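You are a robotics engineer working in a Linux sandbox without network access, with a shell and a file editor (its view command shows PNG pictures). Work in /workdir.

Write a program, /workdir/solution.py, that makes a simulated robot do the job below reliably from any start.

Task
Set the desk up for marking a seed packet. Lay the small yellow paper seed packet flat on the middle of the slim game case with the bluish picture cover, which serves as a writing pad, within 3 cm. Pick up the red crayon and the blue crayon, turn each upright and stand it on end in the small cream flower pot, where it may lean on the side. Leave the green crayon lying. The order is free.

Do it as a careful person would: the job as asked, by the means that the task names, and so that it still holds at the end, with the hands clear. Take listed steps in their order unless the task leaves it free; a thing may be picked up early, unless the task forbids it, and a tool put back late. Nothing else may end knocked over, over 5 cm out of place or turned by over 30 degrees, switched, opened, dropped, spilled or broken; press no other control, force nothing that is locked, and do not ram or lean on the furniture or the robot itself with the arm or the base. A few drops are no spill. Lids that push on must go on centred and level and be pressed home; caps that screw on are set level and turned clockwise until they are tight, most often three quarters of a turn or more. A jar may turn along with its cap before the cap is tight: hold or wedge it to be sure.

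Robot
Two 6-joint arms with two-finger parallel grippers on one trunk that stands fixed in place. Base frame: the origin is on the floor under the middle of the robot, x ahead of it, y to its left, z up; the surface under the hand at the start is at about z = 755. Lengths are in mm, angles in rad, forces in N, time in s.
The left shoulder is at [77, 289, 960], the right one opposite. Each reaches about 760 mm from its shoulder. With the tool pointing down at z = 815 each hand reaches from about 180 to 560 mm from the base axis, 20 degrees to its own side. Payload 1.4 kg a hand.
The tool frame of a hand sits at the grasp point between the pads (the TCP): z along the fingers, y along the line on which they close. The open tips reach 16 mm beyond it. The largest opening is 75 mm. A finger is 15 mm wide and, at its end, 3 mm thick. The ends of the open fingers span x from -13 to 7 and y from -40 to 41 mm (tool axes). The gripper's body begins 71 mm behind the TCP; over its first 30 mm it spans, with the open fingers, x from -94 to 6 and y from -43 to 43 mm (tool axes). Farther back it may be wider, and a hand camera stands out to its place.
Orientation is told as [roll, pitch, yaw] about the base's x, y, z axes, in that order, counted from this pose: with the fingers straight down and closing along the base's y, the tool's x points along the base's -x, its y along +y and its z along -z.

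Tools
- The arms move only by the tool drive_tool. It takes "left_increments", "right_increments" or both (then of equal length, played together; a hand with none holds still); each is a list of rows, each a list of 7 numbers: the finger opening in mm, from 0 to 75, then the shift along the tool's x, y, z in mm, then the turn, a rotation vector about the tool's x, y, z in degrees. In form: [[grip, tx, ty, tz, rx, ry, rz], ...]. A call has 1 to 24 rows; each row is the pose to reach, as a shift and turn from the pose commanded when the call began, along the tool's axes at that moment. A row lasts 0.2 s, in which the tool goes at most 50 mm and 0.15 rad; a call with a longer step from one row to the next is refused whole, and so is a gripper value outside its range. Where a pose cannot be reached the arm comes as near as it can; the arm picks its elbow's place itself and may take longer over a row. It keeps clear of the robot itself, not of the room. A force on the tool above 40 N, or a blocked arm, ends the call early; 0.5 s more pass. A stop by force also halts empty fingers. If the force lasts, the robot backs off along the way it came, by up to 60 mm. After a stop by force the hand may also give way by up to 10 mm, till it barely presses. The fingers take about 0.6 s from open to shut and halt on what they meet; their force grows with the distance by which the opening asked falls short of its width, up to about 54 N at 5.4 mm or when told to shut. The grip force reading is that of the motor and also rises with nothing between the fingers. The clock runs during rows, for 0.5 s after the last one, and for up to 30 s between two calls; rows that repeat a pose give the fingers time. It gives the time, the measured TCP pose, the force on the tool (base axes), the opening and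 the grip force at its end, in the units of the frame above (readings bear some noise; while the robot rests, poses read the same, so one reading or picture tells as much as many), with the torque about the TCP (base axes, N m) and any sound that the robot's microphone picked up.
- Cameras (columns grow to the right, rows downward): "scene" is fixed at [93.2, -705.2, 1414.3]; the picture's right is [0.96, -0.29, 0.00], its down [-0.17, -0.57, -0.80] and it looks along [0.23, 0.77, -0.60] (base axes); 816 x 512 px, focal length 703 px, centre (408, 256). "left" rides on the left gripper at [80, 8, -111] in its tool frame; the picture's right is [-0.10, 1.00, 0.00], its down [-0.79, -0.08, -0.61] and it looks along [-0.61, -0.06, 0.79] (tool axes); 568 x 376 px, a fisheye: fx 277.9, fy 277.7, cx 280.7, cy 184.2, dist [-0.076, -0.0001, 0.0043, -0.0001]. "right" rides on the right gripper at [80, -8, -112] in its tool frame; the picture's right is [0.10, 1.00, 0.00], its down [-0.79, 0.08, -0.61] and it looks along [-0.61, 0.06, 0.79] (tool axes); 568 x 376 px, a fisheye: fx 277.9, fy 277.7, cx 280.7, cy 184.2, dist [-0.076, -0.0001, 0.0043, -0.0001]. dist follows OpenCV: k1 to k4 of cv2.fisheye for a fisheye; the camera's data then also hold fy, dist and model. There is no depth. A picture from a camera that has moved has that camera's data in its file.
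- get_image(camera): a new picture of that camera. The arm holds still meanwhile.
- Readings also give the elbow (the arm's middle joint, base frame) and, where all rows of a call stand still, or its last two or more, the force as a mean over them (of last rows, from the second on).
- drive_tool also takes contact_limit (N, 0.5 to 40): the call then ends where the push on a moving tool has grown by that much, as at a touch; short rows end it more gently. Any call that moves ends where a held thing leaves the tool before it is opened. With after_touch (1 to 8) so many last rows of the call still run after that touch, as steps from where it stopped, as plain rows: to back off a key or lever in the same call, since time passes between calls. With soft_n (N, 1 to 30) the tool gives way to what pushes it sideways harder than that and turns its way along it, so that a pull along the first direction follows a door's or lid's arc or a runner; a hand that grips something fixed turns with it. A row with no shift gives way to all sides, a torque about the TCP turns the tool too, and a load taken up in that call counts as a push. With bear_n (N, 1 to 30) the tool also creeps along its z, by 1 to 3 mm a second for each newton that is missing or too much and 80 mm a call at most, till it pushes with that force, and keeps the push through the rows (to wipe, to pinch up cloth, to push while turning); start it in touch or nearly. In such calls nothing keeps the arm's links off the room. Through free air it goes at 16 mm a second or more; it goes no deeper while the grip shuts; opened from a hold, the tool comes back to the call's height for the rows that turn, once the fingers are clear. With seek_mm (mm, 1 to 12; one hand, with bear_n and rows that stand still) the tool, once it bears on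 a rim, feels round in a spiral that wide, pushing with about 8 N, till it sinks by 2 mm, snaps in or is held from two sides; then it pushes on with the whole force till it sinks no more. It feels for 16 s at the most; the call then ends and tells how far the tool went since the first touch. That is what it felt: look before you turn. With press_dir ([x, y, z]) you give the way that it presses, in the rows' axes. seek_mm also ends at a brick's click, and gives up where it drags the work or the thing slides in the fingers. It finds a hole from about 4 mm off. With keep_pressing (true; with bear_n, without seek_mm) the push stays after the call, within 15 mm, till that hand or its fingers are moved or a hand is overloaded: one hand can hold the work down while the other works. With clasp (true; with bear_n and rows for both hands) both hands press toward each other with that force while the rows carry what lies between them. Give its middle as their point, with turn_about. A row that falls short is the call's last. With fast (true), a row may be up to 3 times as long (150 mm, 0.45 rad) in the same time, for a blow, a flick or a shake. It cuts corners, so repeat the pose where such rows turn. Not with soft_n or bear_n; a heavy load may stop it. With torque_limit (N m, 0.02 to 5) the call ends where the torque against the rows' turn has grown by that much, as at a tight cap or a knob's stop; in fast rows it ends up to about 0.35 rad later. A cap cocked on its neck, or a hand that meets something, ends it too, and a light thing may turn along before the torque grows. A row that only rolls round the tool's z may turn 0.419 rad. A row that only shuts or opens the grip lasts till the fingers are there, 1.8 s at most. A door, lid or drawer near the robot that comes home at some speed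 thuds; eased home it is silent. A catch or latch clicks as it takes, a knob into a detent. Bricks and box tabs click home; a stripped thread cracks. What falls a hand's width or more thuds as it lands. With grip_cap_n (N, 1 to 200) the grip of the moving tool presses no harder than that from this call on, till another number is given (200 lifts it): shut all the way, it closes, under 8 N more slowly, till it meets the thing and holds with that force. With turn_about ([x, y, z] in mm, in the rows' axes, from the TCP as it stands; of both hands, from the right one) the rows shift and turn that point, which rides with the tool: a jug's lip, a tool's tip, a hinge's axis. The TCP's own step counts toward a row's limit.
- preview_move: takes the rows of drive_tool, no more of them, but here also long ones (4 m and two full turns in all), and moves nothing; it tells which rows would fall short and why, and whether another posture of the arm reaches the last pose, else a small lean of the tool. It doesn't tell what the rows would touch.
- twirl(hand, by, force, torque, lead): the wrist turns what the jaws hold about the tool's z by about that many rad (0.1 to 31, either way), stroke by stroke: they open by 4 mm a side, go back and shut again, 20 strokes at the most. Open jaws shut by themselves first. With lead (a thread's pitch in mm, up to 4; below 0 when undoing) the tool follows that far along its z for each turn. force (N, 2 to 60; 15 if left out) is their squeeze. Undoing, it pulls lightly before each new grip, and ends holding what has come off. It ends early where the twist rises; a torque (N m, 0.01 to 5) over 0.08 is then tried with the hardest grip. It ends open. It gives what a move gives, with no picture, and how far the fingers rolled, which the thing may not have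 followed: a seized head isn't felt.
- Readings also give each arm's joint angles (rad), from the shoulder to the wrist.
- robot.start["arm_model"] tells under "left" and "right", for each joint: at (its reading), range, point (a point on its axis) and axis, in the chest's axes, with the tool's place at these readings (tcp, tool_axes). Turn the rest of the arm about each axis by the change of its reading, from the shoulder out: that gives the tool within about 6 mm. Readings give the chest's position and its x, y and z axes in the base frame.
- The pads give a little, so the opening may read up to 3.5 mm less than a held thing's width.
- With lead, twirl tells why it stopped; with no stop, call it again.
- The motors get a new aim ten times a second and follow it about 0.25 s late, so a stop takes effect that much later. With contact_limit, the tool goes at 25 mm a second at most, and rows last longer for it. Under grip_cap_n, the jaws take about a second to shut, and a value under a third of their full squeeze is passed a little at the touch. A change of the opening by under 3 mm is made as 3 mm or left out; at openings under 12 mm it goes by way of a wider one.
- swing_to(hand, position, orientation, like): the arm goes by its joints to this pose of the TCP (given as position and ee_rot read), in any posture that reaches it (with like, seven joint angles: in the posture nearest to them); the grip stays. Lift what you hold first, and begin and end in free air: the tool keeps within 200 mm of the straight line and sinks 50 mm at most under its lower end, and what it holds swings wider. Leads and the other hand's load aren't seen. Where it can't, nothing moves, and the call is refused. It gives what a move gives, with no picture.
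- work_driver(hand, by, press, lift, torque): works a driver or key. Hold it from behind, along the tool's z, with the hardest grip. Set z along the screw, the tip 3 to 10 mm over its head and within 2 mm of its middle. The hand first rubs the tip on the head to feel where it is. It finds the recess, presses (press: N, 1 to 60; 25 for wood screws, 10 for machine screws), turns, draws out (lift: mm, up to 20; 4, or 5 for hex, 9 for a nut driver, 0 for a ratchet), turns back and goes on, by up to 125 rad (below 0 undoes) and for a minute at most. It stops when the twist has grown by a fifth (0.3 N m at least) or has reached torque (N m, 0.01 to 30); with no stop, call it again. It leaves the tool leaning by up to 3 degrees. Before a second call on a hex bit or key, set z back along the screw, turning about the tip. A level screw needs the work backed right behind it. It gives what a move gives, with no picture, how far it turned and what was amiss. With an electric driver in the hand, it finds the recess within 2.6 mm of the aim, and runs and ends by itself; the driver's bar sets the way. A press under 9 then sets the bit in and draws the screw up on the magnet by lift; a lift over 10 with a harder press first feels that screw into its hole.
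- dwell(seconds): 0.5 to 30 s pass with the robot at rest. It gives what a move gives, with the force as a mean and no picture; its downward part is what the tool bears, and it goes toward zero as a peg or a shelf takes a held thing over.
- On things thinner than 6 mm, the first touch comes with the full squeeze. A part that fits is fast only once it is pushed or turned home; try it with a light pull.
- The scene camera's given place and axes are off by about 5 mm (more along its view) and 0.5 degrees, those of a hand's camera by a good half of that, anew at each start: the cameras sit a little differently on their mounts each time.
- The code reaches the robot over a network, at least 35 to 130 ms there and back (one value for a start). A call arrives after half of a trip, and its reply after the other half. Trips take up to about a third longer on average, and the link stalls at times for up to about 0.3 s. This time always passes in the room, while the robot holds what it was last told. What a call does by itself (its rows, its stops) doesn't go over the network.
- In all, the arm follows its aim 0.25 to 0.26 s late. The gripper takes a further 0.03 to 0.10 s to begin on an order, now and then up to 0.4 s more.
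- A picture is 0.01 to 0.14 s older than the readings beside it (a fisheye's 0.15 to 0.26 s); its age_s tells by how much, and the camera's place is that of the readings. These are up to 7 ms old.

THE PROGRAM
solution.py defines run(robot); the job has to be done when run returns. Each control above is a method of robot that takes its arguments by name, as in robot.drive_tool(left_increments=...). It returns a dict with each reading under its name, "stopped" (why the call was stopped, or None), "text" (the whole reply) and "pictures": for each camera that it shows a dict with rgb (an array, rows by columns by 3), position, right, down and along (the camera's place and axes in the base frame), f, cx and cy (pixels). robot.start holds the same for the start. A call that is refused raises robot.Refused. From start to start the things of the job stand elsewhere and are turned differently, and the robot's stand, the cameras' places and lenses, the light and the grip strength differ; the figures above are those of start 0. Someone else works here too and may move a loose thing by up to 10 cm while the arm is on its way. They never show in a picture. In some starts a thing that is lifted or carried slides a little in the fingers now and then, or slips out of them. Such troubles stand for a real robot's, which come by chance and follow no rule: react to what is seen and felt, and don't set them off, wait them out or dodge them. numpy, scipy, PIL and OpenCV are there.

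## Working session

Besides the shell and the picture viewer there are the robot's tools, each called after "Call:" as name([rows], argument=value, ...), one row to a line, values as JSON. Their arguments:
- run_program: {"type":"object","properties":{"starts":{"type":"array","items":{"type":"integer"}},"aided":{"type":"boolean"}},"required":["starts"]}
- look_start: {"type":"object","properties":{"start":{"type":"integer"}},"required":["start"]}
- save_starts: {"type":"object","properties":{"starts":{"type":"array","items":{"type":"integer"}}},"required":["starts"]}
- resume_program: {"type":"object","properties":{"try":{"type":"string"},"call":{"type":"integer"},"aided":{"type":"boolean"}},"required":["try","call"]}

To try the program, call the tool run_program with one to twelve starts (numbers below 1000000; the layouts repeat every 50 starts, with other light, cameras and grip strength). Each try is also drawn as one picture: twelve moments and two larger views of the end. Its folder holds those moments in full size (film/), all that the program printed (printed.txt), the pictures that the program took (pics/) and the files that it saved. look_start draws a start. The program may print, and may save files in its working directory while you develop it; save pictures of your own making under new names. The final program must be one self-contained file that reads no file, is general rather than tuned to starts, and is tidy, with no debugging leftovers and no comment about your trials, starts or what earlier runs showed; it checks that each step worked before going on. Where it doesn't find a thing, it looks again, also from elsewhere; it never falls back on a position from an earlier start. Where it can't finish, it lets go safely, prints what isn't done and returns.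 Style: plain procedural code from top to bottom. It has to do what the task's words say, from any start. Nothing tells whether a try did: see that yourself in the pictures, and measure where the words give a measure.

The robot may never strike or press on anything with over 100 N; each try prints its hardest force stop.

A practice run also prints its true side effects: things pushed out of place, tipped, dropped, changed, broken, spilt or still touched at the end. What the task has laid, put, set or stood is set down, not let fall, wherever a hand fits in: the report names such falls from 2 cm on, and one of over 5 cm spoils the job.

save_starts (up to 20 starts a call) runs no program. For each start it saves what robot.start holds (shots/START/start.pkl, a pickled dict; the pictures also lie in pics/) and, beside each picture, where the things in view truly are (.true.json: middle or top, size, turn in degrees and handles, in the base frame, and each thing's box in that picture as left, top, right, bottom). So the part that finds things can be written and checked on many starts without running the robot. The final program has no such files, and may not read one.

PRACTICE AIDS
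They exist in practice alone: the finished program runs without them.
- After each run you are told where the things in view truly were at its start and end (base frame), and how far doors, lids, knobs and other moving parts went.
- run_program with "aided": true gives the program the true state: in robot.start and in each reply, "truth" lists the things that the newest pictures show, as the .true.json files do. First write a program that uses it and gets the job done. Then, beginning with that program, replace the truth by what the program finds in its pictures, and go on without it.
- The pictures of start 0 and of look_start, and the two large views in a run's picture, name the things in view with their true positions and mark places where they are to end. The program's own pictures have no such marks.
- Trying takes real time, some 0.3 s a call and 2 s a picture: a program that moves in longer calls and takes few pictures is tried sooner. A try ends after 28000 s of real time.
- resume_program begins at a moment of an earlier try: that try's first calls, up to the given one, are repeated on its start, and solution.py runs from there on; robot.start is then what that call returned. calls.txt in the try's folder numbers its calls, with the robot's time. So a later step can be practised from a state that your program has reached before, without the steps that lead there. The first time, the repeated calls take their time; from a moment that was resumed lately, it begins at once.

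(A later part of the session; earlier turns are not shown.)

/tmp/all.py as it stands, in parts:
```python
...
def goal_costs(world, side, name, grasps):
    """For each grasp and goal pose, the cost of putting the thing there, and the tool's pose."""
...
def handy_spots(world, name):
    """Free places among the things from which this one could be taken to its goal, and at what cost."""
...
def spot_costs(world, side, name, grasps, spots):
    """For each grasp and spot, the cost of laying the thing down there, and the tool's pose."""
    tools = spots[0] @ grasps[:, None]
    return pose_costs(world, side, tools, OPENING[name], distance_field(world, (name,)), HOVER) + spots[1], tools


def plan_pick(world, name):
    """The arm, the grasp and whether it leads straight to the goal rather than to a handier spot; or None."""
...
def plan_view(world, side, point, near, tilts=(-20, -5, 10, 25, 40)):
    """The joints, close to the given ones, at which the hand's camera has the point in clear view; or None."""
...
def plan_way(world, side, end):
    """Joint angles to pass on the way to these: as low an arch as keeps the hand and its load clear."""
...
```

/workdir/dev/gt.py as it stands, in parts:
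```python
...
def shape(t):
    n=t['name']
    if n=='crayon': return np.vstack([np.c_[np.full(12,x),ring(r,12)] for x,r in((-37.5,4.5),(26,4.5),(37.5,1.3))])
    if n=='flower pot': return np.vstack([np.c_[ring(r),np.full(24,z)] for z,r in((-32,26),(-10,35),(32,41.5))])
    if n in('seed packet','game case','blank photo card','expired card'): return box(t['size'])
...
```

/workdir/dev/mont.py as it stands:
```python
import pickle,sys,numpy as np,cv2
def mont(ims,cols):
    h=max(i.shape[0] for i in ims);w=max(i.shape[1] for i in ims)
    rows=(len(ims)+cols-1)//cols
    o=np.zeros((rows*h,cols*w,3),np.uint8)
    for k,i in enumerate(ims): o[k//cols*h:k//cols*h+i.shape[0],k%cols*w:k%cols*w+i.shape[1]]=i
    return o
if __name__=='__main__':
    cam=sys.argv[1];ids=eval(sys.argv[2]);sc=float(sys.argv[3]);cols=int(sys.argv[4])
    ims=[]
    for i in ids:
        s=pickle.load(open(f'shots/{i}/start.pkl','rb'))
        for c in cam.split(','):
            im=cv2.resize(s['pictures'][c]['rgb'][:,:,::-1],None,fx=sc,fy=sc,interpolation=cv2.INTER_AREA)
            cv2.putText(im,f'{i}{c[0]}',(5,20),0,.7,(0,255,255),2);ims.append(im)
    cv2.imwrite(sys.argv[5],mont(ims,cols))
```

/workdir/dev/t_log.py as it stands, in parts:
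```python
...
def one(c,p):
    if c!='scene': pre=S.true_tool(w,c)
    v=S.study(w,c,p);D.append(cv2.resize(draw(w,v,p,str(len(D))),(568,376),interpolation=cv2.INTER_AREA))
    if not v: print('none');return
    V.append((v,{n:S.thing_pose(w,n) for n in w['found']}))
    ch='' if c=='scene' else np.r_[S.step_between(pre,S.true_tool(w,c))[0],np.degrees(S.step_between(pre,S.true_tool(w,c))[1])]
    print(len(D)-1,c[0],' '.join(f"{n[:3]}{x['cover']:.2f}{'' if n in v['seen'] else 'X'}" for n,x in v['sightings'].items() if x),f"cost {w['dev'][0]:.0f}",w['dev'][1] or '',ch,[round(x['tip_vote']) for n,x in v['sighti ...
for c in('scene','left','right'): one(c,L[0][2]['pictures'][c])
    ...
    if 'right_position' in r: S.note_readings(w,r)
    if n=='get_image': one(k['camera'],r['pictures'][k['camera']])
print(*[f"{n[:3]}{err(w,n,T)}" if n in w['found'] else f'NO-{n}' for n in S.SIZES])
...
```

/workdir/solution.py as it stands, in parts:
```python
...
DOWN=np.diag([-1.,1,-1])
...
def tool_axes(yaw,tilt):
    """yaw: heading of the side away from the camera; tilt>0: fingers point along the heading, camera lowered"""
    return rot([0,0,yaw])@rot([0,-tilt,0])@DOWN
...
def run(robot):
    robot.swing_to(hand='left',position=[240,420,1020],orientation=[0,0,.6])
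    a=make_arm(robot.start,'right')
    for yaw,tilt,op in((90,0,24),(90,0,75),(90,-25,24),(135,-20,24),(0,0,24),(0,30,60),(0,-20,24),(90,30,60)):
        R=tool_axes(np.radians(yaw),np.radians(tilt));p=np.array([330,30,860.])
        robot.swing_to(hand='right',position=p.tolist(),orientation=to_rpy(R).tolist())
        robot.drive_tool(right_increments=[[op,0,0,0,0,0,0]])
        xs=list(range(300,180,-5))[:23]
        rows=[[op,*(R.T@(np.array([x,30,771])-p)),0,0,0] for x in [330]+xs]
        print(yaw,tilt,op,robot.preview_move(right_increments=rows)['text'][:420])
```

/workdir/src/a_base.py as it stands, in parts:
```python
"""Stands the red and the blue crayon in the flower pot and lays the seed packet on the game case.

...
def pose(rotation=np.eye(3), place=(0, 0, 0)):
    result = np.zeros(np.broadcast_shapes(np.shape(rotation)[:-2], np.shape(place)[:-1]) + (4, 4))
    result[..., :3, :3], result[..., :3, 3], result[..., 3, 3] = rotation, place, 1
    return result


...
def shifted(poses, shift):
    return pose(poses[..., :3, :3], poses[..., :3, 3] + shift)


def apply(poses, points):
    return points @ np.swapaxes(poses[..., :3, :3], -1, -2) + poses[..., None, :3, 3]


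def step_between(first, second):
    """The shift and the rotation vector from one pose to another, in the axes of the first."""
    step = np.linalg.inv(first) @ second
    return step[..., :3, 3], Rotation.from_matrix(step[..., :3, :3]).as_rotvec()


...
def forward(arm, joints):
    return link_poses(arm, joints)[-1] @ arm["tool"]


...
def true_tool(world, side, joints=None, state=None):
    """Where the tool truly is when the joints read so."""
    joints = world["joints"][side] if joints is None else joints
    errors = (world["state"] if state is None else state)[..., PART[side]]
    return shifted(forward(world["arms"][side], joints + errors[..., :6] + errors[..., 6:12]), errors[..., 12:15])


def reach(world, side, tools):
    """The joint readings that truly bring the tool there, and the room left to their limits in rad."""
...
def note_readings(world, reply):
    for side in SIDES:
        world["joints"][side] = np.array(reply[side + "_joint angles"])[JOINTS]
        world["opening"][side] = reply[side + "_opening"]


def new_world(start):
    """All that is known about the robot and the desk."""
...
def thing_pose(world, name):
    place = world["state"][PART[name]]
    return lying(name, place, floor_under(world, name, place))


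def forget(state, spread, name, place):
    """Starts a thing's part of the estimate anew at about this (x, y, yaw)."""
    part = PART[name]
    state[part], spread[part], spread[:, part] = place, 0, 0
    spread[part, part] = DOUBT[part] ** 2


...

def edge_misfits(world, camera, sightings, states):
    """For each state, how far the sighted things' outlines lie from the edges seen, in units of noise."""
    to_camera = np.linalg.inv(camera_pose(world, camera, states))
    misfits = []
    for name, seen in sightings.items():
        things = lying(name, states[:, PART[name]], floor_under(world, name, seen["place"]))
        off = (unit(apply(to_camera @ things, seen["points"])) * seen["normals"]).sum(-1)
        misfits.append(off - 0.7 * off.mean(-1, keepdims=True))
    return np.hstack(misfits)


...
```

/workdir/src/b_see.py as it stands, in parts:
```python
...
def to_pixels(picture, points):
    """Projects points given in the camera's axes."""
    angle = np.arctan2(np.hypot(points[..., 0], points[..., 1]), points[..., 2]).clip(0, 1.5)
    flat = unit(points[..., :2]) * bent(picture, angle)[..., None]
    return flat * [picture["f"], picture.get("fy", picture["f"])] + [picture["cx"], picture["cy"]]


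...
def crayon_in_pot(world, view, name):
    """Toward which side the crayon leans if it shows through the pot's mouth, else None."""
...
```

```bash
cd /workdir; cat > src/d_move.py <<'E'

# ---------------------------------------------------------------- moving and looking

def drive(robot, world, side, way, pace=36.0, rest=0, **limits):
    """Moves an arm through these joint angles, by at most pace mm a row. Returns why it stopped, or None.

    The rows count from where the arm is read to be, so a further call takes up what this one leaves.
    """
    arm = world["arms"][side]
    way = np.vstack([world["joints"][side], way])
    tools = forward(arm, np.concatenate(np.linspace(way[:-1], way[1:], 80, axis=1)))
    shifts, turns = step_between(tools[:-1], tools[1:])
    progress = np.r_[0, np.cumsum(np.maximum(np.linalg.norm(shifts, axis=1) / pace, np.linalg.norm(turns, axis=1) / 0.11))]
    marks = np.linspace(0, progress[-1], int(progress[-1]) + 2)[1:]
    here, tools = tools[0], tools[np.r_[np.searchsorted(progress, marks), [-1] * rest].astype(int)]
    for first in range(0, len(tools), 24):
        shifts, turns = step_between(here, tools[first:first + 24])
        rows = np.c_[np.full(len(shifts), world["grip"][side]), shifts, np.degrees(turns)]
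        reply = robot.drive_tool(**{side + "_increments": rows.tolist()}, **limits)
        note_readings(world, reply)
        if reply["stopped"]:
            return reply["stopped"]
        here = tools[first + len(rows) - 1]
    return None


def move(robot, world, side, tool, pace=12.0, **limits):
    """A short, straight move to a true pose of the tool."""
    return drive(robot, world, side, reach(world, side, tool)[0], pace, **limits)


def travel(robot, world, side, joints):
    """A long move over the things on the desk. Tells whether the arm got there."""
    for _ in range(2):
        stopped = drive(robot, world, side, plan_way(world, side, joints), rest=1)
        shift, rotation = step_between(true_tool(world, side), true_tool(world, side, joints))
        if not stopped and np.linalg.norm(shift) < 22 and np.linalg.norm(rotation) < 0.12:
            return True
        if stopped and world["held"] and not holding(world, side):
            break
    return False


def set_grip(robot, world, side, opening, squeeze=200):
    world["grip"][side] = opening
    note_readings(world, robot.drive_tool(**{side + "_increments": [[opening] + [0] * 6] * 2}, grip_cap_n=squeeze))


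def holding(world, side):
    width = SIZES[world["held"]][1]
    return width - 5.5 < world["opening"][side] < width + 4


def park(robot, world, side):
    """Puts an arm out of the other's way, where its camera overlooks the desk."""
    sign = SIDES[side]
    joints = reach(world, side, pose(tool_axes(-0.7 * sign, 0.1), [300, 340 * sign, 990]))[0]
    if np.abs(joints - world["joints"][side]).max() > 0.15:
        travel(robot, world, side, joints)


def make_room(robot, world, side):
    park(robot, world, "left" if side == "right" else "right")


def look(robot, world, camera):
    return study(world, camera, robot.get_image(camera=camera)["pictures"][camera])


def look_at(robot, world, side, point, near=None, **options):
    """Takes a picture of a point from a clear view; None if the arm can't get one."""
    joints = plan_view(world, side, point, world["joints"][side] if near is None else near, **options)
    if joints is None:
        return None
    make_room(robot, world, side)
    travel(robot, world, side, joints)
    return look(robot, world, side)


def find(robot, world, name, sides=tuple(SIDES)):
    """Looks for a thing, first where it was and then all over the desk. Tells whether it was seen."""
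    if name in look(robot, world, "scene")["seen"]:
        return True
    points = [[x, y, DESK] for y in (0, -220, 200) for x in (420, 260, 600)]
    if name in world["found"]:
        points = [thing_pose(world, name)[:3, 3]] * 2 + points
    for count, point in enumerate(points):
        side = sides[count % len(sides)] if abs(point[1]) < 150 or len(sides) == 1 else ("left" if point[1] > 0 else "right")
        view = look_at(robot, world, side, point, tilts=(-20, -5, 10) if count % 2 else (10, 25, 40))
        if view and name in view["seen"]:
            return True
    for side in sides:
        park(robot, world, side)
    return name in look(robot, world, "scene")["seen"]


def approach(robot, world, side, tool, heights):
    """Comes down over a pose in steps, each of which takes up the error that the last one left."""
    for height in heights:
        if move(robot, world, side, shifted(tool, height * Z)):
            return False
    return True


def touch_down(robot, world, side, tool):
    """Lowers the tool through this pose until it rests on something. Returns how far above the pose that is."""
    for _ in range(3):
        stopped = move(robot, world, side, shifted(tool, -7 * Z), pace=2.5, contact_limit=6)
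        above = true_tool(world, side)[2, 3] - tool[2, 3]
        if not stopped or above < 2:
            break
    return above


def rise(robot, world, side, height):
    return move(robot, world, side, shifted(true_tool(world, side), height * Z), pace=14.0, rest=1)

E
cat > src/e_task.py <<'E'

# ---------------------------------------------------------------- the job

def lose_track(world, name, tool=None):
    """A thing has left the fingers or may have been pushed: its place is only roughly known."""
    place = world["state"][PART[name]]
    if tool is not None:
        thing = tool @ world["in_hand"]
        place = [*thing[:2, 3], np.arctan2(thing[1, 0], thing[0, 0])]
    forget(world["state"], world["spread"], name, place)
    world["held"] = None


def pick_up(robot, world, name, side, grasp):
    """Takes a lying thing and lifts it. Tells whether it is in the fingers."""
    make_room(robot, world, side)
    world["grip"][side] = OPENING[name]
    planned = thing_pose(world, name) @ grasp
    if not travel(robot, world, side, reach(world, side, shifted(planned, HOVER * Z))[0]):
        world["failed"].append((side, planned))
        return False
    for _ in range(3):
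        if name not in look(robot, world, side)["seen"]:
            find(robot, world, name)
            return False
        tool = thing_pose(world, name) @ grasp
        shift, rotation = step_between(planned, tool)
        if np.linalg.norm(shift) > 20 or np.linalg.norm(rotation) > 0.2:
            return False
        if np.linalg.norm((true_tool(world, side) - tool)[:2, 3]) < 12:
            break
        move(robot, world, side, shifted(tool, HOVER * Z), rest=1)
    approach(robot, world, side, tool, (24, 14, 8))
    above = touch_down(robot, world, side, tool)
    aside = step_between(tool, true_tool(world, side))[0][1]
    print(f"DEV touch above {above:.1f} aside {aside:.1f}")
    if above < 6 and abs(aside) < 5:
        set_grip(robot, world, side, 0, SQUEEZE[name])
        in_hand = np.linalg.inv(shifted(true_tool(world, side), -above * Z)) @ thing_pose(world, name)
        world["held"], world["in_hand"] = name, pose(np.linalg.inv(grasp)[:3, :3], in_hand[:3, 3] * [1, 0, 1])
        if holding(world, side):
            rise(robot, world, side, HOVER)
            if holding(world, side):
                measure_in_hand(world, look(robot, world, side))
                return True
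        set_grip(robot, world, side, OPENING[name])
    world["failed"].append((side, planned))
    lose_track(world, name)
    move(robot, world, side, shifted(tool, HOVER * Z), rest=1)
    if name not in look(robot, world, side)["seen"]:
        find(robot, world, name)
    return False


def lay_down(robot, world, side, tool):
    """Lowers the held thing onto what is under the hand, lets go and looks where it lies."""
    name = world["held"]
    approach(robot, world, side, tool, (20, 9))
    above = touch_down(robot, world, side, tool)
    print(f"DEV lay above {above:.1f}")
    set_grip(robot, world, side, OPENING[name])
    lose_track(world, name, true_tool(world, side))
    rise(robot, world, side, HOVER + 10)
    return look(robot, world, side)


def lay_aside(robot, world, side):
    """Lays the held thing on a free spot from which it is easier to take to its goal."""
    name = world["held"]
    costs, tools = spot_costs(world, side, name, np.linalg.inv(world["in_hand"])[None], handy_spots(world, name))
    tool = thing_pose(world, name) @ np.linalg.inv(world["in_hand"])
    if np.isfinite(costs).any():
        tool = tools[0, costs.argmin()]
    travel(robot, world, side, reach(world, side, shifted(tool, HOVER * Z))[0])
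    if holding(world, side):
        look(robot, world, side)
        if name not in lay_down(robot, world, side, tool)["seen"]:
            find(robot, world, name)


def best_goal(world, side):
    """The tool's pose for letting the held thing go at its goal, or None."""
    costs, tools = goal_costs(world, side, world["held"], np.linalg.inv(world["in_hand"])[None])
    costs = costs[0] + 0.5 * np.linalg.norm(reach(world, side, tools[0])[0] - world["joints"][side], axis=1)
    return tools[0, costs.argmin()] if np.isfinite(costs.min()) else None


def carry_to_goal(robot, world, side):
    """Brings the held thing over its goal as just seen. Returns the tool's pose for letting go, or None."""
    goal, height = ("case", HOVER) if world["held"] == "packet" else ("pot", POT_HOVER)
    for _ in range(3):
        tool = best_goal(world, side)
        if tool is None:
            return None
        view = look_at(robot, world, side, thing_pose(world, goal)[:3, 3], reach(world, side, shifted(tool, height * Z))[0])
        if not holding(world, side):
            return None
        if view is None or goal not in view["seen"]:
            if not find(robot, world, goal, (side,)):
                return None
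        else:
            measure_in_hand(world, view)
        place, tool = thing_pose(world, goal)[:2, 3], best_goal(world, side)
        if tool is None:
            return None
        arrived = travel(robot, world, side, reach(world, side, shifted(tool, height * Z))[0])
        if not holding(world, side):
            return None
        if not arrived:
            world["failed"].append((side, tool))
            continue
        look(robot, world, "scene")
        measure_in_hand(world, look(robot, world, side))
        if np.linalg.norm(thing_pose(world, goal)[:2, 3] - place) < 12:
            return best_goal(world, side)
    return None


def stand_in_pot(robot, world, side, tool):
    """Lowers the held crayon into the pot, lets go and draws the fingers back."""
    name = world["held"]
    approach(robot, world, side, tool, (POT_HOVER - 12, 45, 20, 8))
    above = touch_down(robot, world, side, shifted(tool, 3 * Z))
    print(f"DEV pot above {above + 3:.1f}")
    set_grip(robot, world, side, 18)
    lose_track(world, name, true_tool(world, side))
    move(robot, world, side, true_tool(world, side) @ pose(place=[-10, 0, -45]), pace=8.0)
    rise(robot, world, side, 40)


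def check_pot(robot, world, side):
    """Looks into the pot and notes which crayons stand in it."""
    for tilts in ((-20, -5, 10), (-5, 10, 25, 40)):
        view = look_at(robot, world, side, thing_pose(world, "pot")[:3, 3], tilts=tilts)
        if view and "pot" in view["seen"]:
            leaning = {name: crayon_in_pot(world, view, name) for name in ("red", "blue")}
            world["potted"] = {name: toward for name, toward in leaning.items() if toward is not None}
            return True
    return False


def packet_on_case(world):
    return np.linalg.norm((thing_pose(world, "packet") - thing_pose(world, "case"))[:2, 3]) < 18


def put_away(robot, world, name):
    """One go at bringing a thing to its goal, or to a handier spot first."""
    plan = plan_pick(world, name)
    print("DEV plan", name, plan and (plan[0], plan[2]), world["dev_plan"])
    if plan is None:
        find(robot, world, name)
        return
    side, grasp, direct = plan
    if not pick_up(robot, world, name, side, grasp):
        return
    tool = carry_to_goal(robot, world, side) if direct else None
    if tool is not None and name == "packet":
        lay_down(robot, world, side, tool)
        look_at(robot, world, side, thing_pose(world, "case")[:3, 3])
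    elif tool is not None:
        stand_in_pot(robot, world, side, tool)
        check_pot(robot, world, side)
        if name not in world["potted"]:
            find(robot, world, name)
    elif holding(world, side):
        lay_aside(robot, world, side)
    if world["held"]:
        lose_track(world, name, true_tool(world, side))
        set_grip(robot, world, side, OPENING[name])
        find(robot, world, name)


def left_to_do(world):
    return [name for name in ("red", "blue") if name not in world["potted"]] + ["packet"] * (not packet_on_case(world))


def run(robot):
    world = new_world(robot.start)
    for camera in ("scene", *SIDES):
        study(world, camera, robot.start["pictures"][camera])
    for side in SIDES:
        park(robot, world, side)
    for camera in ("scene", *SIDES):
        look(robot, world, camera)
    for name in SIZES:
        if name not in world["found"]:
            find(robot, world, name)
    for _ in range(10):
        if not left_to_do(world):
            break
        put_away(robot, world, left_to_do(world)[0])
    for side in SIDES:
        park(robot, world, side)
    print("not done:", left_to_do(world))
E
cat > dev/hook.py <<'E'


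# ======== dev hook
import pickle as _pk, traceback as _tb, time as _tm
_run, _study, _meas = run, study, measure_in_hand
_LOG, _IMS, _NOW = [], [], {'t': 0, 'n': 0}
np.set_printoptions(precision=1, suppress=True, linewidth=220)
_TN = {'packet': 'seed packet', 'case': 'game case', 'pot': 'flower pot', 'red': 'crayon', 'blue': 'crayon', 'green': 'crayon'}
def _desc(T):
    h, l, t = Rotation.from_matrix(T[:3, :3] @ DOWN).as_euler('ZXY', degrees=True); return f"{T[:3,3]} h{h:.0f} t{-t:.0f} l{l:.1f}"
def study(world, camera, picture):
    _NOW['w'] = world
    pre = None if camera == 'scene' else true_tool(world, camera)
    v = _study(world, camera, picture)
    ch = '' if pre is None else np.r_[(true_tool(world, camera) - pre)[:3, 3], np.degrees(step_between(pre, true_tool(world, camera))[1])]
    lab = ' '.join(f"{n[:3]}{x['cover']:.2f}{'' if n in v['seen'] else 'X'}" for n, x in v['sightings'].items() if x)
    print(f"  [pic {len(_IMS)}] {camera[0]} {lab} cost {world['dev'][0]:.0f}", world['dev'][1] or '', ch)
    o = picture['rgb'][:, :, ::-1].copy()
    for n, s in v['sightings'].items():
        if s:
            for u in to_pixels(picture, apply(np.linalg.inv(v['pose']) @ thing_pose(world, n), s['points'])): cv2.circle(o, tuple(int(a) for a in u.round()), 0, (0, 255, 0) if n in v['seen'] else (0, 0, 255))
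    cv2.putText(o, f"{len(_IMS)} t{_NOW['t']:.0f} {lab}", (3, o.shape[0] - 8), 0, .5, (0, 255, 255), 1); _IMS.append(o)
    for t in _NOW.pop('truth', []):
        if t['name'] in _TN.values():
            k = (t['name'], tuple(t['centre']), t.get('yaw'), t.get('tilt'))
            if k not in _NOW.setdefault('seen', set()): _NOW['seen'].add(k); print('      TRUTH', *k)
    return v
def measure_in_hand(world, view):
    pre = world['in_hand']; _meas(world, view); f = view['in_hand']; d = step_between(pre, world['in_hand'])
    print('      in hand', f and f"cover {f['cover']:.2f} share {f['share']:.2f} strain {f['strain']:.1f}", d[0], np.degrees(d[1]))
    if f:
        for u in to_pixels(view['picture'], apply(np.linalg.inv(view['pose']) @ f['pose'], f['points'])): cv2.circle(_IMS[-1], tuple(int(a) for a in u.round()), 0, (255, 255, 0))
class _Spy:
    def __init__(s, r): s.r = r; s.start = r.start; s.Refused = r.Refused; _LOG.append(('start', {}, r.start)); _NOW['truth'] = r.start.get('truth', [])
    def __getattr__(s, name):
        def call(**k):
            import sys
            r = getattr(s.r, name)(**k); _LOG.append((name, k, r)); _NOW['n'] += 1
            if name == 'get_image': _NOW['truth'] = r.get('truth', [])
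            elif 'time' in r:
                _NOW['t'] = r['time']; f = sys._getframe(1); st = []
                while f and len(st) < 5 and f.f_code.co_name not in ('run',): st.append(f.f_code.co_name); f = f.f_back
                for h in SIDES:
                    if h + '_increments' in k:
                        w = _NOW['w']; T = true_tool(w, h, np.array(r[h + '_joint angles'])[JOINTS])
                        print(f"#{_NOW['n']} t{r['time']:.0f} {h[0]} {'<'.join(x for x in st if x not in ('drive', 'move', 'put_away'))} n{len(k[h + '_increments'])} {_desc(T)} o{r[h + '_opening']} g{r[h + '_gripper_force']} F{r[h + '_contact_force']}", ('STOP ' + r['stopped'][:70]) if r['stopped'] else '', 'SOUND ' + r['text'][r['text'].find('sound'):][:80] if 'sound' in r['text'] else '', 'SHORT' if 'short' in r['text'] else '')
            return r
        return call
def run(robot):
    try: _run(_Spy(robot))
    except Exception: print('EXCEPTION', _tb.format_exc())
    w = _NOW['w']; print('END', {n: w['state'][PART[n]] * [1, 1, 57.3] for n in SIZES}, w['potted'], 'cpu', round(_tm.process_time()))
    _pk.dump(_LOG, open('log.pkl', 'wb')); _pk.dump([cv2.imencode('.jpg', o, [1, 92])[1] for o in _IMS], open('ims.pkl', 'wb'))
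E
cat > dev/build.sh <<'E'
cd /workdir; cat src/*.py dev/hook.py > solution.py; python3 -m py_compile solution.py && wc -l solution.py
E
cat > dev/show.py <<'E'
import sys,pickle,cv2,glob;sys.path.insert(0,'/workdir/dev')
from mont import mont
d=glob.glob('/workdir/runs/'+sys.argv[1])[0];I=pickle.load(open(d+'/ims.pkl','rb'));ids=eval(sys.argv[2]) if len(sys.argv)>2 else range(len(I))
cols=int(sys.argv[3]) if len(sys.argv)>3 else 3;w=min(568,1800//cols) if cols>2 else 852
cv2.imwrite('/tmp/a.png',mont([cv2.resize(cv2.imdecode(I[i],1),(w,w*376//568),interpolation=cv2.INTER_AREA) for i in ids if i<len(I)],cols))
E
sh dev/build.sh
```

```text
1129 solution.py
```

Call:
run_program(starts=[0,1,2], aided=true)

```text
start 0: the program ran to its end; ended at 149 s after 112 calls; force stops 0; side effects: none; picture: runs/007_start0/film.png
truly, at the start (base frame, mm): seed packet middle [262.0, -109.0, 757.0], turned 5.0 degrees; game case middle [601.0, -144.0, 762.0], turned 7.0 degrees; crayon middle [377.0, -161.0, 759.0], turned -171.0 degrees; old pot top [378.0, 60.0, 759.0], turned -45.0 degrees; crayon middle [268.0, 101.0, 759.0], turned 65.0 degrees; flower pot middle [378.0, 60.0, 787.0], turned -45.0 degrees; blank photo card middle [350.0, -270.0, 755.0], turned -90.0 degrees; crayon middle [373.0, 180.0, 759.0], turned 180.0 degrees; blank photo card middle [350.0, -360.0, 755.0], turned -90.0 degrees; photo printer power button middle [660.0, -265.0, 822.0], slid to -0.0 (shut 0.0, open 2.0); small sponge middle [290.0, 370.0, 771.0]; photo printer middle [645.0, -350.0, 787.0], turned -90.0 degrees; photo printer print button middle [660.0, -435.0, 822.0], slid to -0.0 (shut 0.0, open 2.0); printer ribbon lid middle [724.0, -350.0, 831.0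], turned to -0.0 degrees (shut 0.0, open 100.0); used ribbon cartridge middle [722.0, -350.0, 810.0], turned -90.0 degrees; expired card middle [350.0, -610.0, 755.0], turned -90.0 degrees
truly, at the end (base frame, mm): seed packet middle [606.0, -147.0, 771.0], turned 135.0 degrees; game case middle [601.0, -144.0, 762.0], turned 7.0 degrees; crayon middle [370.0, 44.0, 794.0], turned -119.0 degrees; old pot top [378.0, 60.0, 759.0], turned -45.0 degrees; crayon middle [398.0, 73.0, 795.0], turned 30.0 degrees; small sponge middle [290.0, 370.0, 771.0]; blank photo card middle [350.0, -360.0, 755.0], turned -90.0 degrees; blank photo card middle [350.0, -270.0, 755.0], turned -90.0 degrees; crayon middle [373.0, 180.0, 759.0], turned 180.0 degrees; flower pot middle [378.0, 60.0, 787.0], turned -45.0 degrees; expired card middle [350.0, -610.0, 755.0], turned -90.0 degrees; photo printer power button middle [660.0, -265.0, 822.0], slid to -0.0 (shut 0.0, open 2.0); photo printer print button middle [660.0, -435.0, 822.0], slid to -0.0 (shut 0.0, open 2.0); expired card middle [350.0, -700.0, 755.0], turned -82.0 degrees; photo printer middle [645.0, -350.0, 787.0], turned -90.0 degrees
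truly, parts that move: photo printer power button slides from 0 (shut) to 2 (open) mm: -0 at the start, -0 to -0 on the way, -0 at the end; photo printer print button slides from 0 (shut) to 2 (open) mm: -0 at the start, -0 to -0 on the way, -0 at the end; printer ribbon lid turns from 0 (shut) to 100 (open) degrees: -0 at the start, -0 to -0 on the way, -0 at the end
 
  [pic 25] r gre0.87 cost 1  [ 0.5  0.  -0.2  0.  -0.2  0.3]
      TRUTH seed packet (259.0, -116.0, 796.0) 5.0 1
      in hand cover 0.56 share 0.36 strain 2.2 [0. 0. 0.] [0. 0. 0.]
#97 t132 r travel<look_at<carry_to_goal n23 [ 564.6 -113.2  909.9] h140 t-20 l-1.6 o44.6 g8.1 F[-5.6, -3.5, -1.7]   
  [pic 26] r cas0.49 cost 1  [ 0.5 -0.9 -1.5 -0.3 -0.1 -0.4]
      TRUTH seed packet (563.0, -114.0, 886.0) 140.0 3
      in hand cover 0.46 share 0.49 strain 1.8 [0. 0. 0.] [0. 0. 0.]
#99 t134 r travel<carry_to_goal n4 [ 604.7 -146.   837.9] h135 t-23 l0.6 o44.6 g8.4 F[1.5, 1.0, -0.5]   
  [pic 27] s cas0.72 cost 1  
      TRUTH seed packet (602.0, -147.0, 814.0) 136.0 7
  [pic 28] r cas0.53 cost 1  [ 0.1 -0.4 -2.1 -0.1 -0.2 -0.1]
      in hand cover 0.47 share 0.47 strain 1.8 [0. 0. 0.] [0. 0. 0.]
#102 t136 r approach<lay_down n3 [ 609.5 -143.7  809. ] h135 t-23 l-0.3 o44.6 g8.7 F[-7.2, -3.7, 1.2]   
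#103 t137 r approach<lay_down n1 [ 607.8 -144.1  801.2] h135 t-23 l-0.2 o44.6 g8.5 F[5.5, 2.6, -0.1]   
#104 t138 r touch_down<lay_down n8 [ 605.5 -145.7  798.5] h135 t-23 l0.7 o44.6 g8.5 F[-4.9, -3.6, 0.2] STOP stopped in row 3 (right hand): the force on the tool changed by as muc  
#105 t139 r touch_down<lay_down n6 [ 607.4 -146.   799.8] h135 t-23 l0.2 o44.6 g8.2 F[4.2, 2.8, -0.6] STOP stopped in row 2 (right hand): the force on the tool changed by as muc  
#106 t140 r touch_down<lay_down n7 [ 607.2 -144.8  798.9] h135 t-23 l0.2 o44.6 g8.1 F[0.5, 1.2, 0.9] STOP stopped in row 2 (right hand): the force on the tool changed by as muc  
DEV lay above 8.2
#107 t142 r set_grip<lay_down n2 [ 607.4 -146.   798.4] h135 t-23 l0.2 o57.6 g0.0 F[0.6, 0.1, 0.5]   
#108 t143 r rise<lay_down n5 [ 605.3 -145.7  842.5] h135 t-23 l1.1 o57.6 g0.1 F[1.8, 1.0, -1.5]   
  [pic 29] r cas0.53 cost 1  [ 0.5 -0.9 -0.2 -0.   0.1  0.1]
      TRUTH seed packet (606.0, -147.0, 771.0) 135.0 0
#110 t145 r travel<look_at n4 [ 567.6 -121.5  904.3] h139 t-21 l-0.0 o57.6 g0.1 F[4.2, 2.5, 0.5]   
  [pic 30] r pac0.55 cas0.65 cost 1  [-0.4 -0.4 -0.5 -0.1 -0.1 -0.1]
#112 t149 r travel<park n18 [ 302.9 -340.9  992.5] h41 t6 l-0.1 o57.6 g0.0 F[4.3, -1.0, 2.0]   
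not done: []
END {'red': array([ 375.2,   47.2, -119.6]), 'blue': array([401.8,  70.6,  31.1]), 'green': array([373.2, 181.6, 540.4]), 'packet': array([ 612.2, -147.4,  134.9]), 'case': array([ 607.3, -144.5,    7.1]), 'pot': array([381.8,  61. , 105.1])} {'red': np.float64(-2.0059186781374114), 'blue': np.float64(0.5386501707320979)} cpu 12

start 1: the program ran to its end; ended at 133 s after 101 calls; force stops 0; side effects: none; picture: runs/007_start1/film.png
truly, at the start (base frame, mm): seed packet middle [317.0, -80.0, 757.0], turned -102.0 degrees; game case middle [570.0, -130.0, 762.0], turned 180.0 degrees; crayon middle [253.0, -23.0, 759.0], turned 94.0 degrees; old pot top [614.0, -5.0, 759.0], turned 180.0 degrees; crayon middle [406.0, 133.0, 759.0], turned 31.0 degrees; crayon middle [373.0, 180.0, 759.0], turned 180.0 degrees; small sponge middle [290.0, 370.0, 771.0]; blank photo card middle [350.0, -270.0, 755.0], turned -90.0 degrees; flower pot middle [614.0, -5.0, 787.0], turned 180.0 degrees; blank photo card middle [350.0, -360.0, 755.0], turned -90.0 degrees
truly, at the end (base frame, mm): seed packet middle [566.0, -130.0, 771.0], turned -150.0 degrees; game case middle [570.0, -130.0, 762.0], turned -180.0 degrees; crayon middle [631.0, -18.0, 795.0], turned -30.0 degrees; old pot top [614.0, -5.0, 759.0], turned 180.0 degrees; crayon middle [633.0, 5.0, 795.0], turned 24.0 degrees; small sponge middle [290.0, 370.0, 771.0]; blank photo card middle [350.0, -360.0, 755.0], turned -90.0 degrees; blank photo card middle [350.0, -270.0, 755.0], turned -90.0 degrees; crayon middle [373.0, 180.0, 759.0], turned 180.0 degrees; expired card middle [350.0, -610.0, 755.0], turned -90.0 degrees; photo printer power button middle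 [660.0, -265.0, 822.0], slid to -0.0 (shut 0.0, open 2.0); photo printer print button middle [660.0, -435.0, 822.0], slid to -0.0 (shut 0.0, open 2.0); expired card middle [350.0, -700.0, 755.0], turned -82.0 degrees; photo printer middle [645.0, -350.0, 787.0], turned -90.0 degrees
truly, parts that move: photo printer power button slides from 0 (shut) to 2 (open) mm: -0 at the start, -0 to -0 on the way, -0 at the end; photo printer print button slides from 0 (shut) to 2 (open) mm: -0 at the start, -0 to -0 on the way, -0 at the end; printer ribbon lid turns from 0 (shut) to 100 (open) degrees: -0 at the start, -0 to -0 on the way, -0 at the end
0, 798.0) -101.0 1
      in hand cover 0.66 share 0.39 strain 0.9 [0. 0. 0.] [ 0. -0.  0.]
#86 t118 r travel<look_at<carry_to_goal n8 [ 522.5 -159.   906. ] h40 t26 l-0.1 o44.5 g6.7 F[-5.0, -1.2, -0.8]   
  [pic 24] r gre0.83 cas0.57 cost 3  [-0.6 -0.6  0.4 -0.1 -0.   0. ]
      TRUTH seed packet (518.0, -161.0, 891.0) -140.0 1
      in hand cover 0.78 share 0.51 strain 0.7 [0. 0. 0.] [ 0. -0.  0.]
#88 t120 r travel<carry_to_goal n4 [ 574.2 -129.1  831.4] h30 t25 l-0.1 o44.5 g5.9 F[-8.4, -2.4, -0.8]   
  [pic 25] s gre0.96 cas0.62 cost 0  
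      TRUTH seed packet (574.0, -132.0, 814.0) -150.0 1
  [pic 26] r cas0.47 pot0.49 cost 9  [ 3.4  1.5 -3.4  0.3 -0.3  0.1]
      in hand cover 0.76 share 0.46 strain 0.8 [0. 0. 0.] [ 0. -0.  0.]
#91 t121 r approach<lay_down n2 [ 575.8 -126.9  808.8] h30 t25 l-0.4 o44.5 g6.0 F[4.9, 1.1, 0.7]   
#92 t122 r approach<lay_down n2 [ 572.9 -126.2  796.6] h30 t25 l-0.2 o44.5 g6.7 F[-7.7, -2.7, 1.5]   
#93 t124 r touch_down<lay_down n7 [ 570.  -126.9  788.9] h30 t24 l0.4 o44.5 g6.8 F[-0.3, -1.1, 0.1] STOP stopped in row 4 (right hand): the force on the tool changed by as muc  
#94 t124 r touch_down<lay_down n5 [ 569.5 -126.2  789.3] h30 t24 l0.3 o44.5 g5.9 F[-3.6, -1.2, -0.1] STOP stopped in row 2 (right hand): the force on the tool changed by as muc  
#95 t125 r touch_down<lay_down n5 [ 570.7 -126.6  790. ] h30 t25 l0.4 o44.5 g6.4 F[-0.5, -0.8, 0.4] STOP stopped in row 2 (right hand): the force on the tool changed by as muc  
DEV lay above 3.6
#96 t126 r set_grip<lay_down n2 [ 570.9 -125.4  788.8] h30 t25 l0.3 o57.5 g0.0 F[4.0, 1.4, -0.3]   
#97 t128 r rise<lay_down n5 [ 569.4 -127.4  834.6] h30 t24 l0.4 o57.5 g0.2 F[1.3, 0.8, -0.6]   
  [pic 27] r pac0.40 cas0.60 pot0.42 cost 2  [-0.5  0.6 -0.8 -0.2 -0.  -0. ]
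      TRUTH seed packet (566.0, -130.0, 771.0) -150.0 0
      TRUTH game case (570.0, -130.0, 762.0) -180.0 0
#99 t130 r travel<look_at n4 [ 522.6 -157.2  898.6] h40 t25 l-0.2 o57.5 g0.1 F[7.0, 1.7, -1.0]   
  [pic 28] r gre0.81 pac0.75 cas0.76 pot0.52 cost 12  [-1.3  0.2  3.6 -0.1 -0.1 -0. ]
#101 t133 r travel<park n10 [ 301.7 -340.6  992.5] h40 t7 l-0.1 o57.5 g0.2 F[3.3, 0.6, 1.3]   
not done: []
END {'red': array([628.9,  -7.9, -29.7]), 'blue': array([628.1,   8.1,  29.2]), 'green': array([370.1, 186.4, 179.9]), 'packet': array([ 567.3, -127.2,   30.2]), 'case': array([ 572.8, -126.9,    0.2]), 'pot': array([614.7,  -1.1, -76.9])} {'red': np.float64(-0.374455021677061), 'blue': np.float64(0.2876603413870278)} cpu 10

start 2: the program ran to its end; ended at 119 s after 79 calls; force stops 0; side effects: none; picture: runs/007_start2/film.png
truly, at the start (base frame, mm): seed packet middle [290.0, -131.0, 757.0], turned -48.0 degrees; game case middle [466.0, -65.0, 762.0], turned 91.0 degrees; crayon middle [203.0, 56.0, 759.0], turned -77.0 degrees; old pot top [536.0, 156.0, 759.0], turned 146.0 degrees; crayon middle [270.0, 49.0, 759.0], turned -42.0 degrees; blank photo card middle [250.0, -220.0, 755.0], turned -90.0 degrees; crayon middle [273.0, 230.0, 759.0], turned 180.0 degrees; blank photo card middle [250.0, -310.0, 755.0], turned -90.0 degrees; photo printer power button middle [560.0, -215.0, 822.0], slid to -0.0 (shut 0.0, open 2.0); flower pot middle [536.0, 156.0, 787.0], turned 146.0 degrees; photo printer middle [545.0, -300.0, 787.0], turned -90.0 degrees; small sponge middle [190.0, 420.0, 771.0]; printer ribbon lid middle [624.0, -300.0, 831.0], turned to -0.0 degrees (shut 0.0, open 100.0); photo printer print button middle [560.0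, -385.0, 822.0], slid to -0.0 (shut 0.0, open 2.0); used ribbon cartridge middle [622.0, -300.0, 810.0], turned -90.0 degrees
truly, at the end (base frame, mm): seed packet middle [463.0, -65.0, 771.0], turned -60.0 degrees; game case middle [466.0, -65.0, 762.0], turned 91.0 degrees; crayon middle [547.0, 136.0, 795.0], turned -63.0 degrees; old pot top [536.0, 156.0, 759.0], turned 146.0 degrees; crayon middle [548.0, 168.0, 793.0], turned 45.0 degrees; blank photo card middle [250.0, -310.0, 755.0], turned -90.0 degrees; crayon middle [273.0, 230.0, 759.0], turned 180.0 degrees; small sponge middle [190.0, 420.0, 771.0]; blank photo card middle [250.0, -220.0, 755.0], turned -90.0 degrees; photo printer print button middle [560.0, -385.0, 822.0], slid to -0.0 (shut 0.0, open 2.0); expired card middle [250.0, -560.0, 755.0], turned -90.0 degrees; photo printer power button middle [560.0, -215.0, 822.0], slid to -0.0 (shut 0.0, open 2.0); photo printer middle [545.0, -300.0, 787.0], turned -90.0 degrees; flower pot middle [536.0, 156.0, 787.0], turned 146.0 degrees; printer ribbon lid middle [624.0, -300.0, 831.0], turned to -0.0 degrees (shut 0.0, open 100.0); used ribbon cartridge middle [622.0, -300.0, 810.0], turned -90.0 degrees
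truly, parts that move: photo printer power button slides from 0 (shut) to 2 (open) mm: -0 at the start, -0 to -0 on the way, -0 at the end; printer ribbon lid turns from 0 (shut) to 100 (open) degrees: -0 at the start, -0 to -0 on the way, -0 at the end; photo printer print button slides from 0 (shut) to 2 (open) mm: -0 at the start, -0 to -0 on the way, -0 at the end
, -3.0]   
  [pic 19] r cas0.74X cost 0  [-0.2  0.3  0.  -0.   0.1 -0. ]
      TRUTH seed packet (284.0, -135.0, 797.0) -49.0 1
      in hand cover 0.58 share 0.57 strain 1.4 [0. 0. 0.] [0. 0. 0.]
#64 t99 r travel<look_at<carry_to_goal n8 [ 491.1 -116.9  907.8] h-80 t-20 l1.3 o44.6 g8.0 F[-6.7, -1.1, -1.4]   
  [pic 20] r cas0.64 cost 1  [ 0.2  4.   1.7 -0.2  0.9 -0.4]
      TRUTH seed packet (484.0, -104.0, 900.0) -79.0 20
      in hand cover 0.56 share 0.60 strain 1.4 [0. 0. 0.] [0. 0. 0.]
#66 t102 r travel<carry_to_goal n6 [470.5 -66.3 833.1] h-61 t-1 l-0.1 o44.6 g7.7 F[-4.9, -3.2, 0.0]   
  [pic 21] s gre1.11 cas0.97 pot1.05 cost 0  
      TRUTH seed packet (465.0, -65.0, 822.0) -61.0 1
  [pic 22] r gre0.52X cas0.63 cost 2  [ 1.4 -2.5  0.5  0.1 -0.6  0.2]
      in hand cover 0.52 share 0.59 strain 1.3 [0. 0. 0.] [0. 0. 0.]
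#69 t103 r approach<lay_down n3 [472.6 -67.2 806. ] h-60 t0 l0.3 o44.6 g7.9 F[0.7, -0.9, 1.2]   
#70 t105 r approach<lay_down n2 [471.5 -67.4 795.6] h-60 t-0 l0.3 o44.6 g8.4 F[2.3, 0.8, 1.3]   
#71 t106 r touch_down<lay_down n8 [467.3 -69.4 788.4] h-60 t0 l-1.1 o44.6 g8.4 F[-4.2, -2.7, -0.6] STOP stopped in row 3 (right hand): the force on the tool changed by as muc  
#72 t107 r touch_down<lay_down n5 [470.4 -68.1 789.3] h-60 t0 l-0.4 o44.6 g8.0 F[1.5, 0.6, 0.6] STOP stopped in row 3 (right hand): the force on the tool changed by as muc  
#73 t108 r touch_down<lay_down n5 [470.  -68.3 789.3] h-60 t0 l-0.5 o44.6 g7.9 F[-1.9, -0.4, -0.3] STOP stopped in row 3 (right hand): the force on the tool changed by as muc  
DEV lay above 4.2
#74 t110 r set_grip<lay_down n2 [470.6 -67.3 789.4] h-60 t-0 l-0.3 o57.8 g0.1 F[0.8, 0.9, 0.0]   
#75 t111 r rise<lay_down n5 [467.5 -69.4 834.1] h-60 t0 l-1.2 o57.8 g0.1 F[0.2, -0.1, -2.8]   
  [pic 23] r gre0.51X pac0.99 cas0.65 cost 1  [ 0.1 -0.  -0.4  0.1 -0.2  0. ]
      TRUTH seed packet (463.0, -65.0, 771.0) -60.0 0
#77 t114 r travel<look_at n6 [ 488.6 -114.2  903.3] h-80 t-20 l0.7 o57.8 g0.0 F[6.1, -0.5, -0.5]   
  [pic 24] r pac1.04 cas0.88 cost 1  [-1.3  1.8  0.5  0.2  0.5 -0.1]
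#79 t119 r travel<park n21 [ 301.2 -338.4  992.6] h40 t6 l0.2 o57.8 g0.1 F[2.5, 1.1, 2.3]   
not done: []
END {'red': array([550.9, 141.2, -60.1]), 'blue': array([553.4, 165.9,  45.4]), 'green': array([275.4, 230.7, 179.6]), 'packet': array([467.5, -68.1, -60. ]), 'case': array([470.3, -67.8, -89.3]), 'pot': array([540.1, 156. ,   4. ])} {'red': np.float64(-1.0843805834166245), 'blue': np.float64(0.7694586947318176)} cpu 9
```

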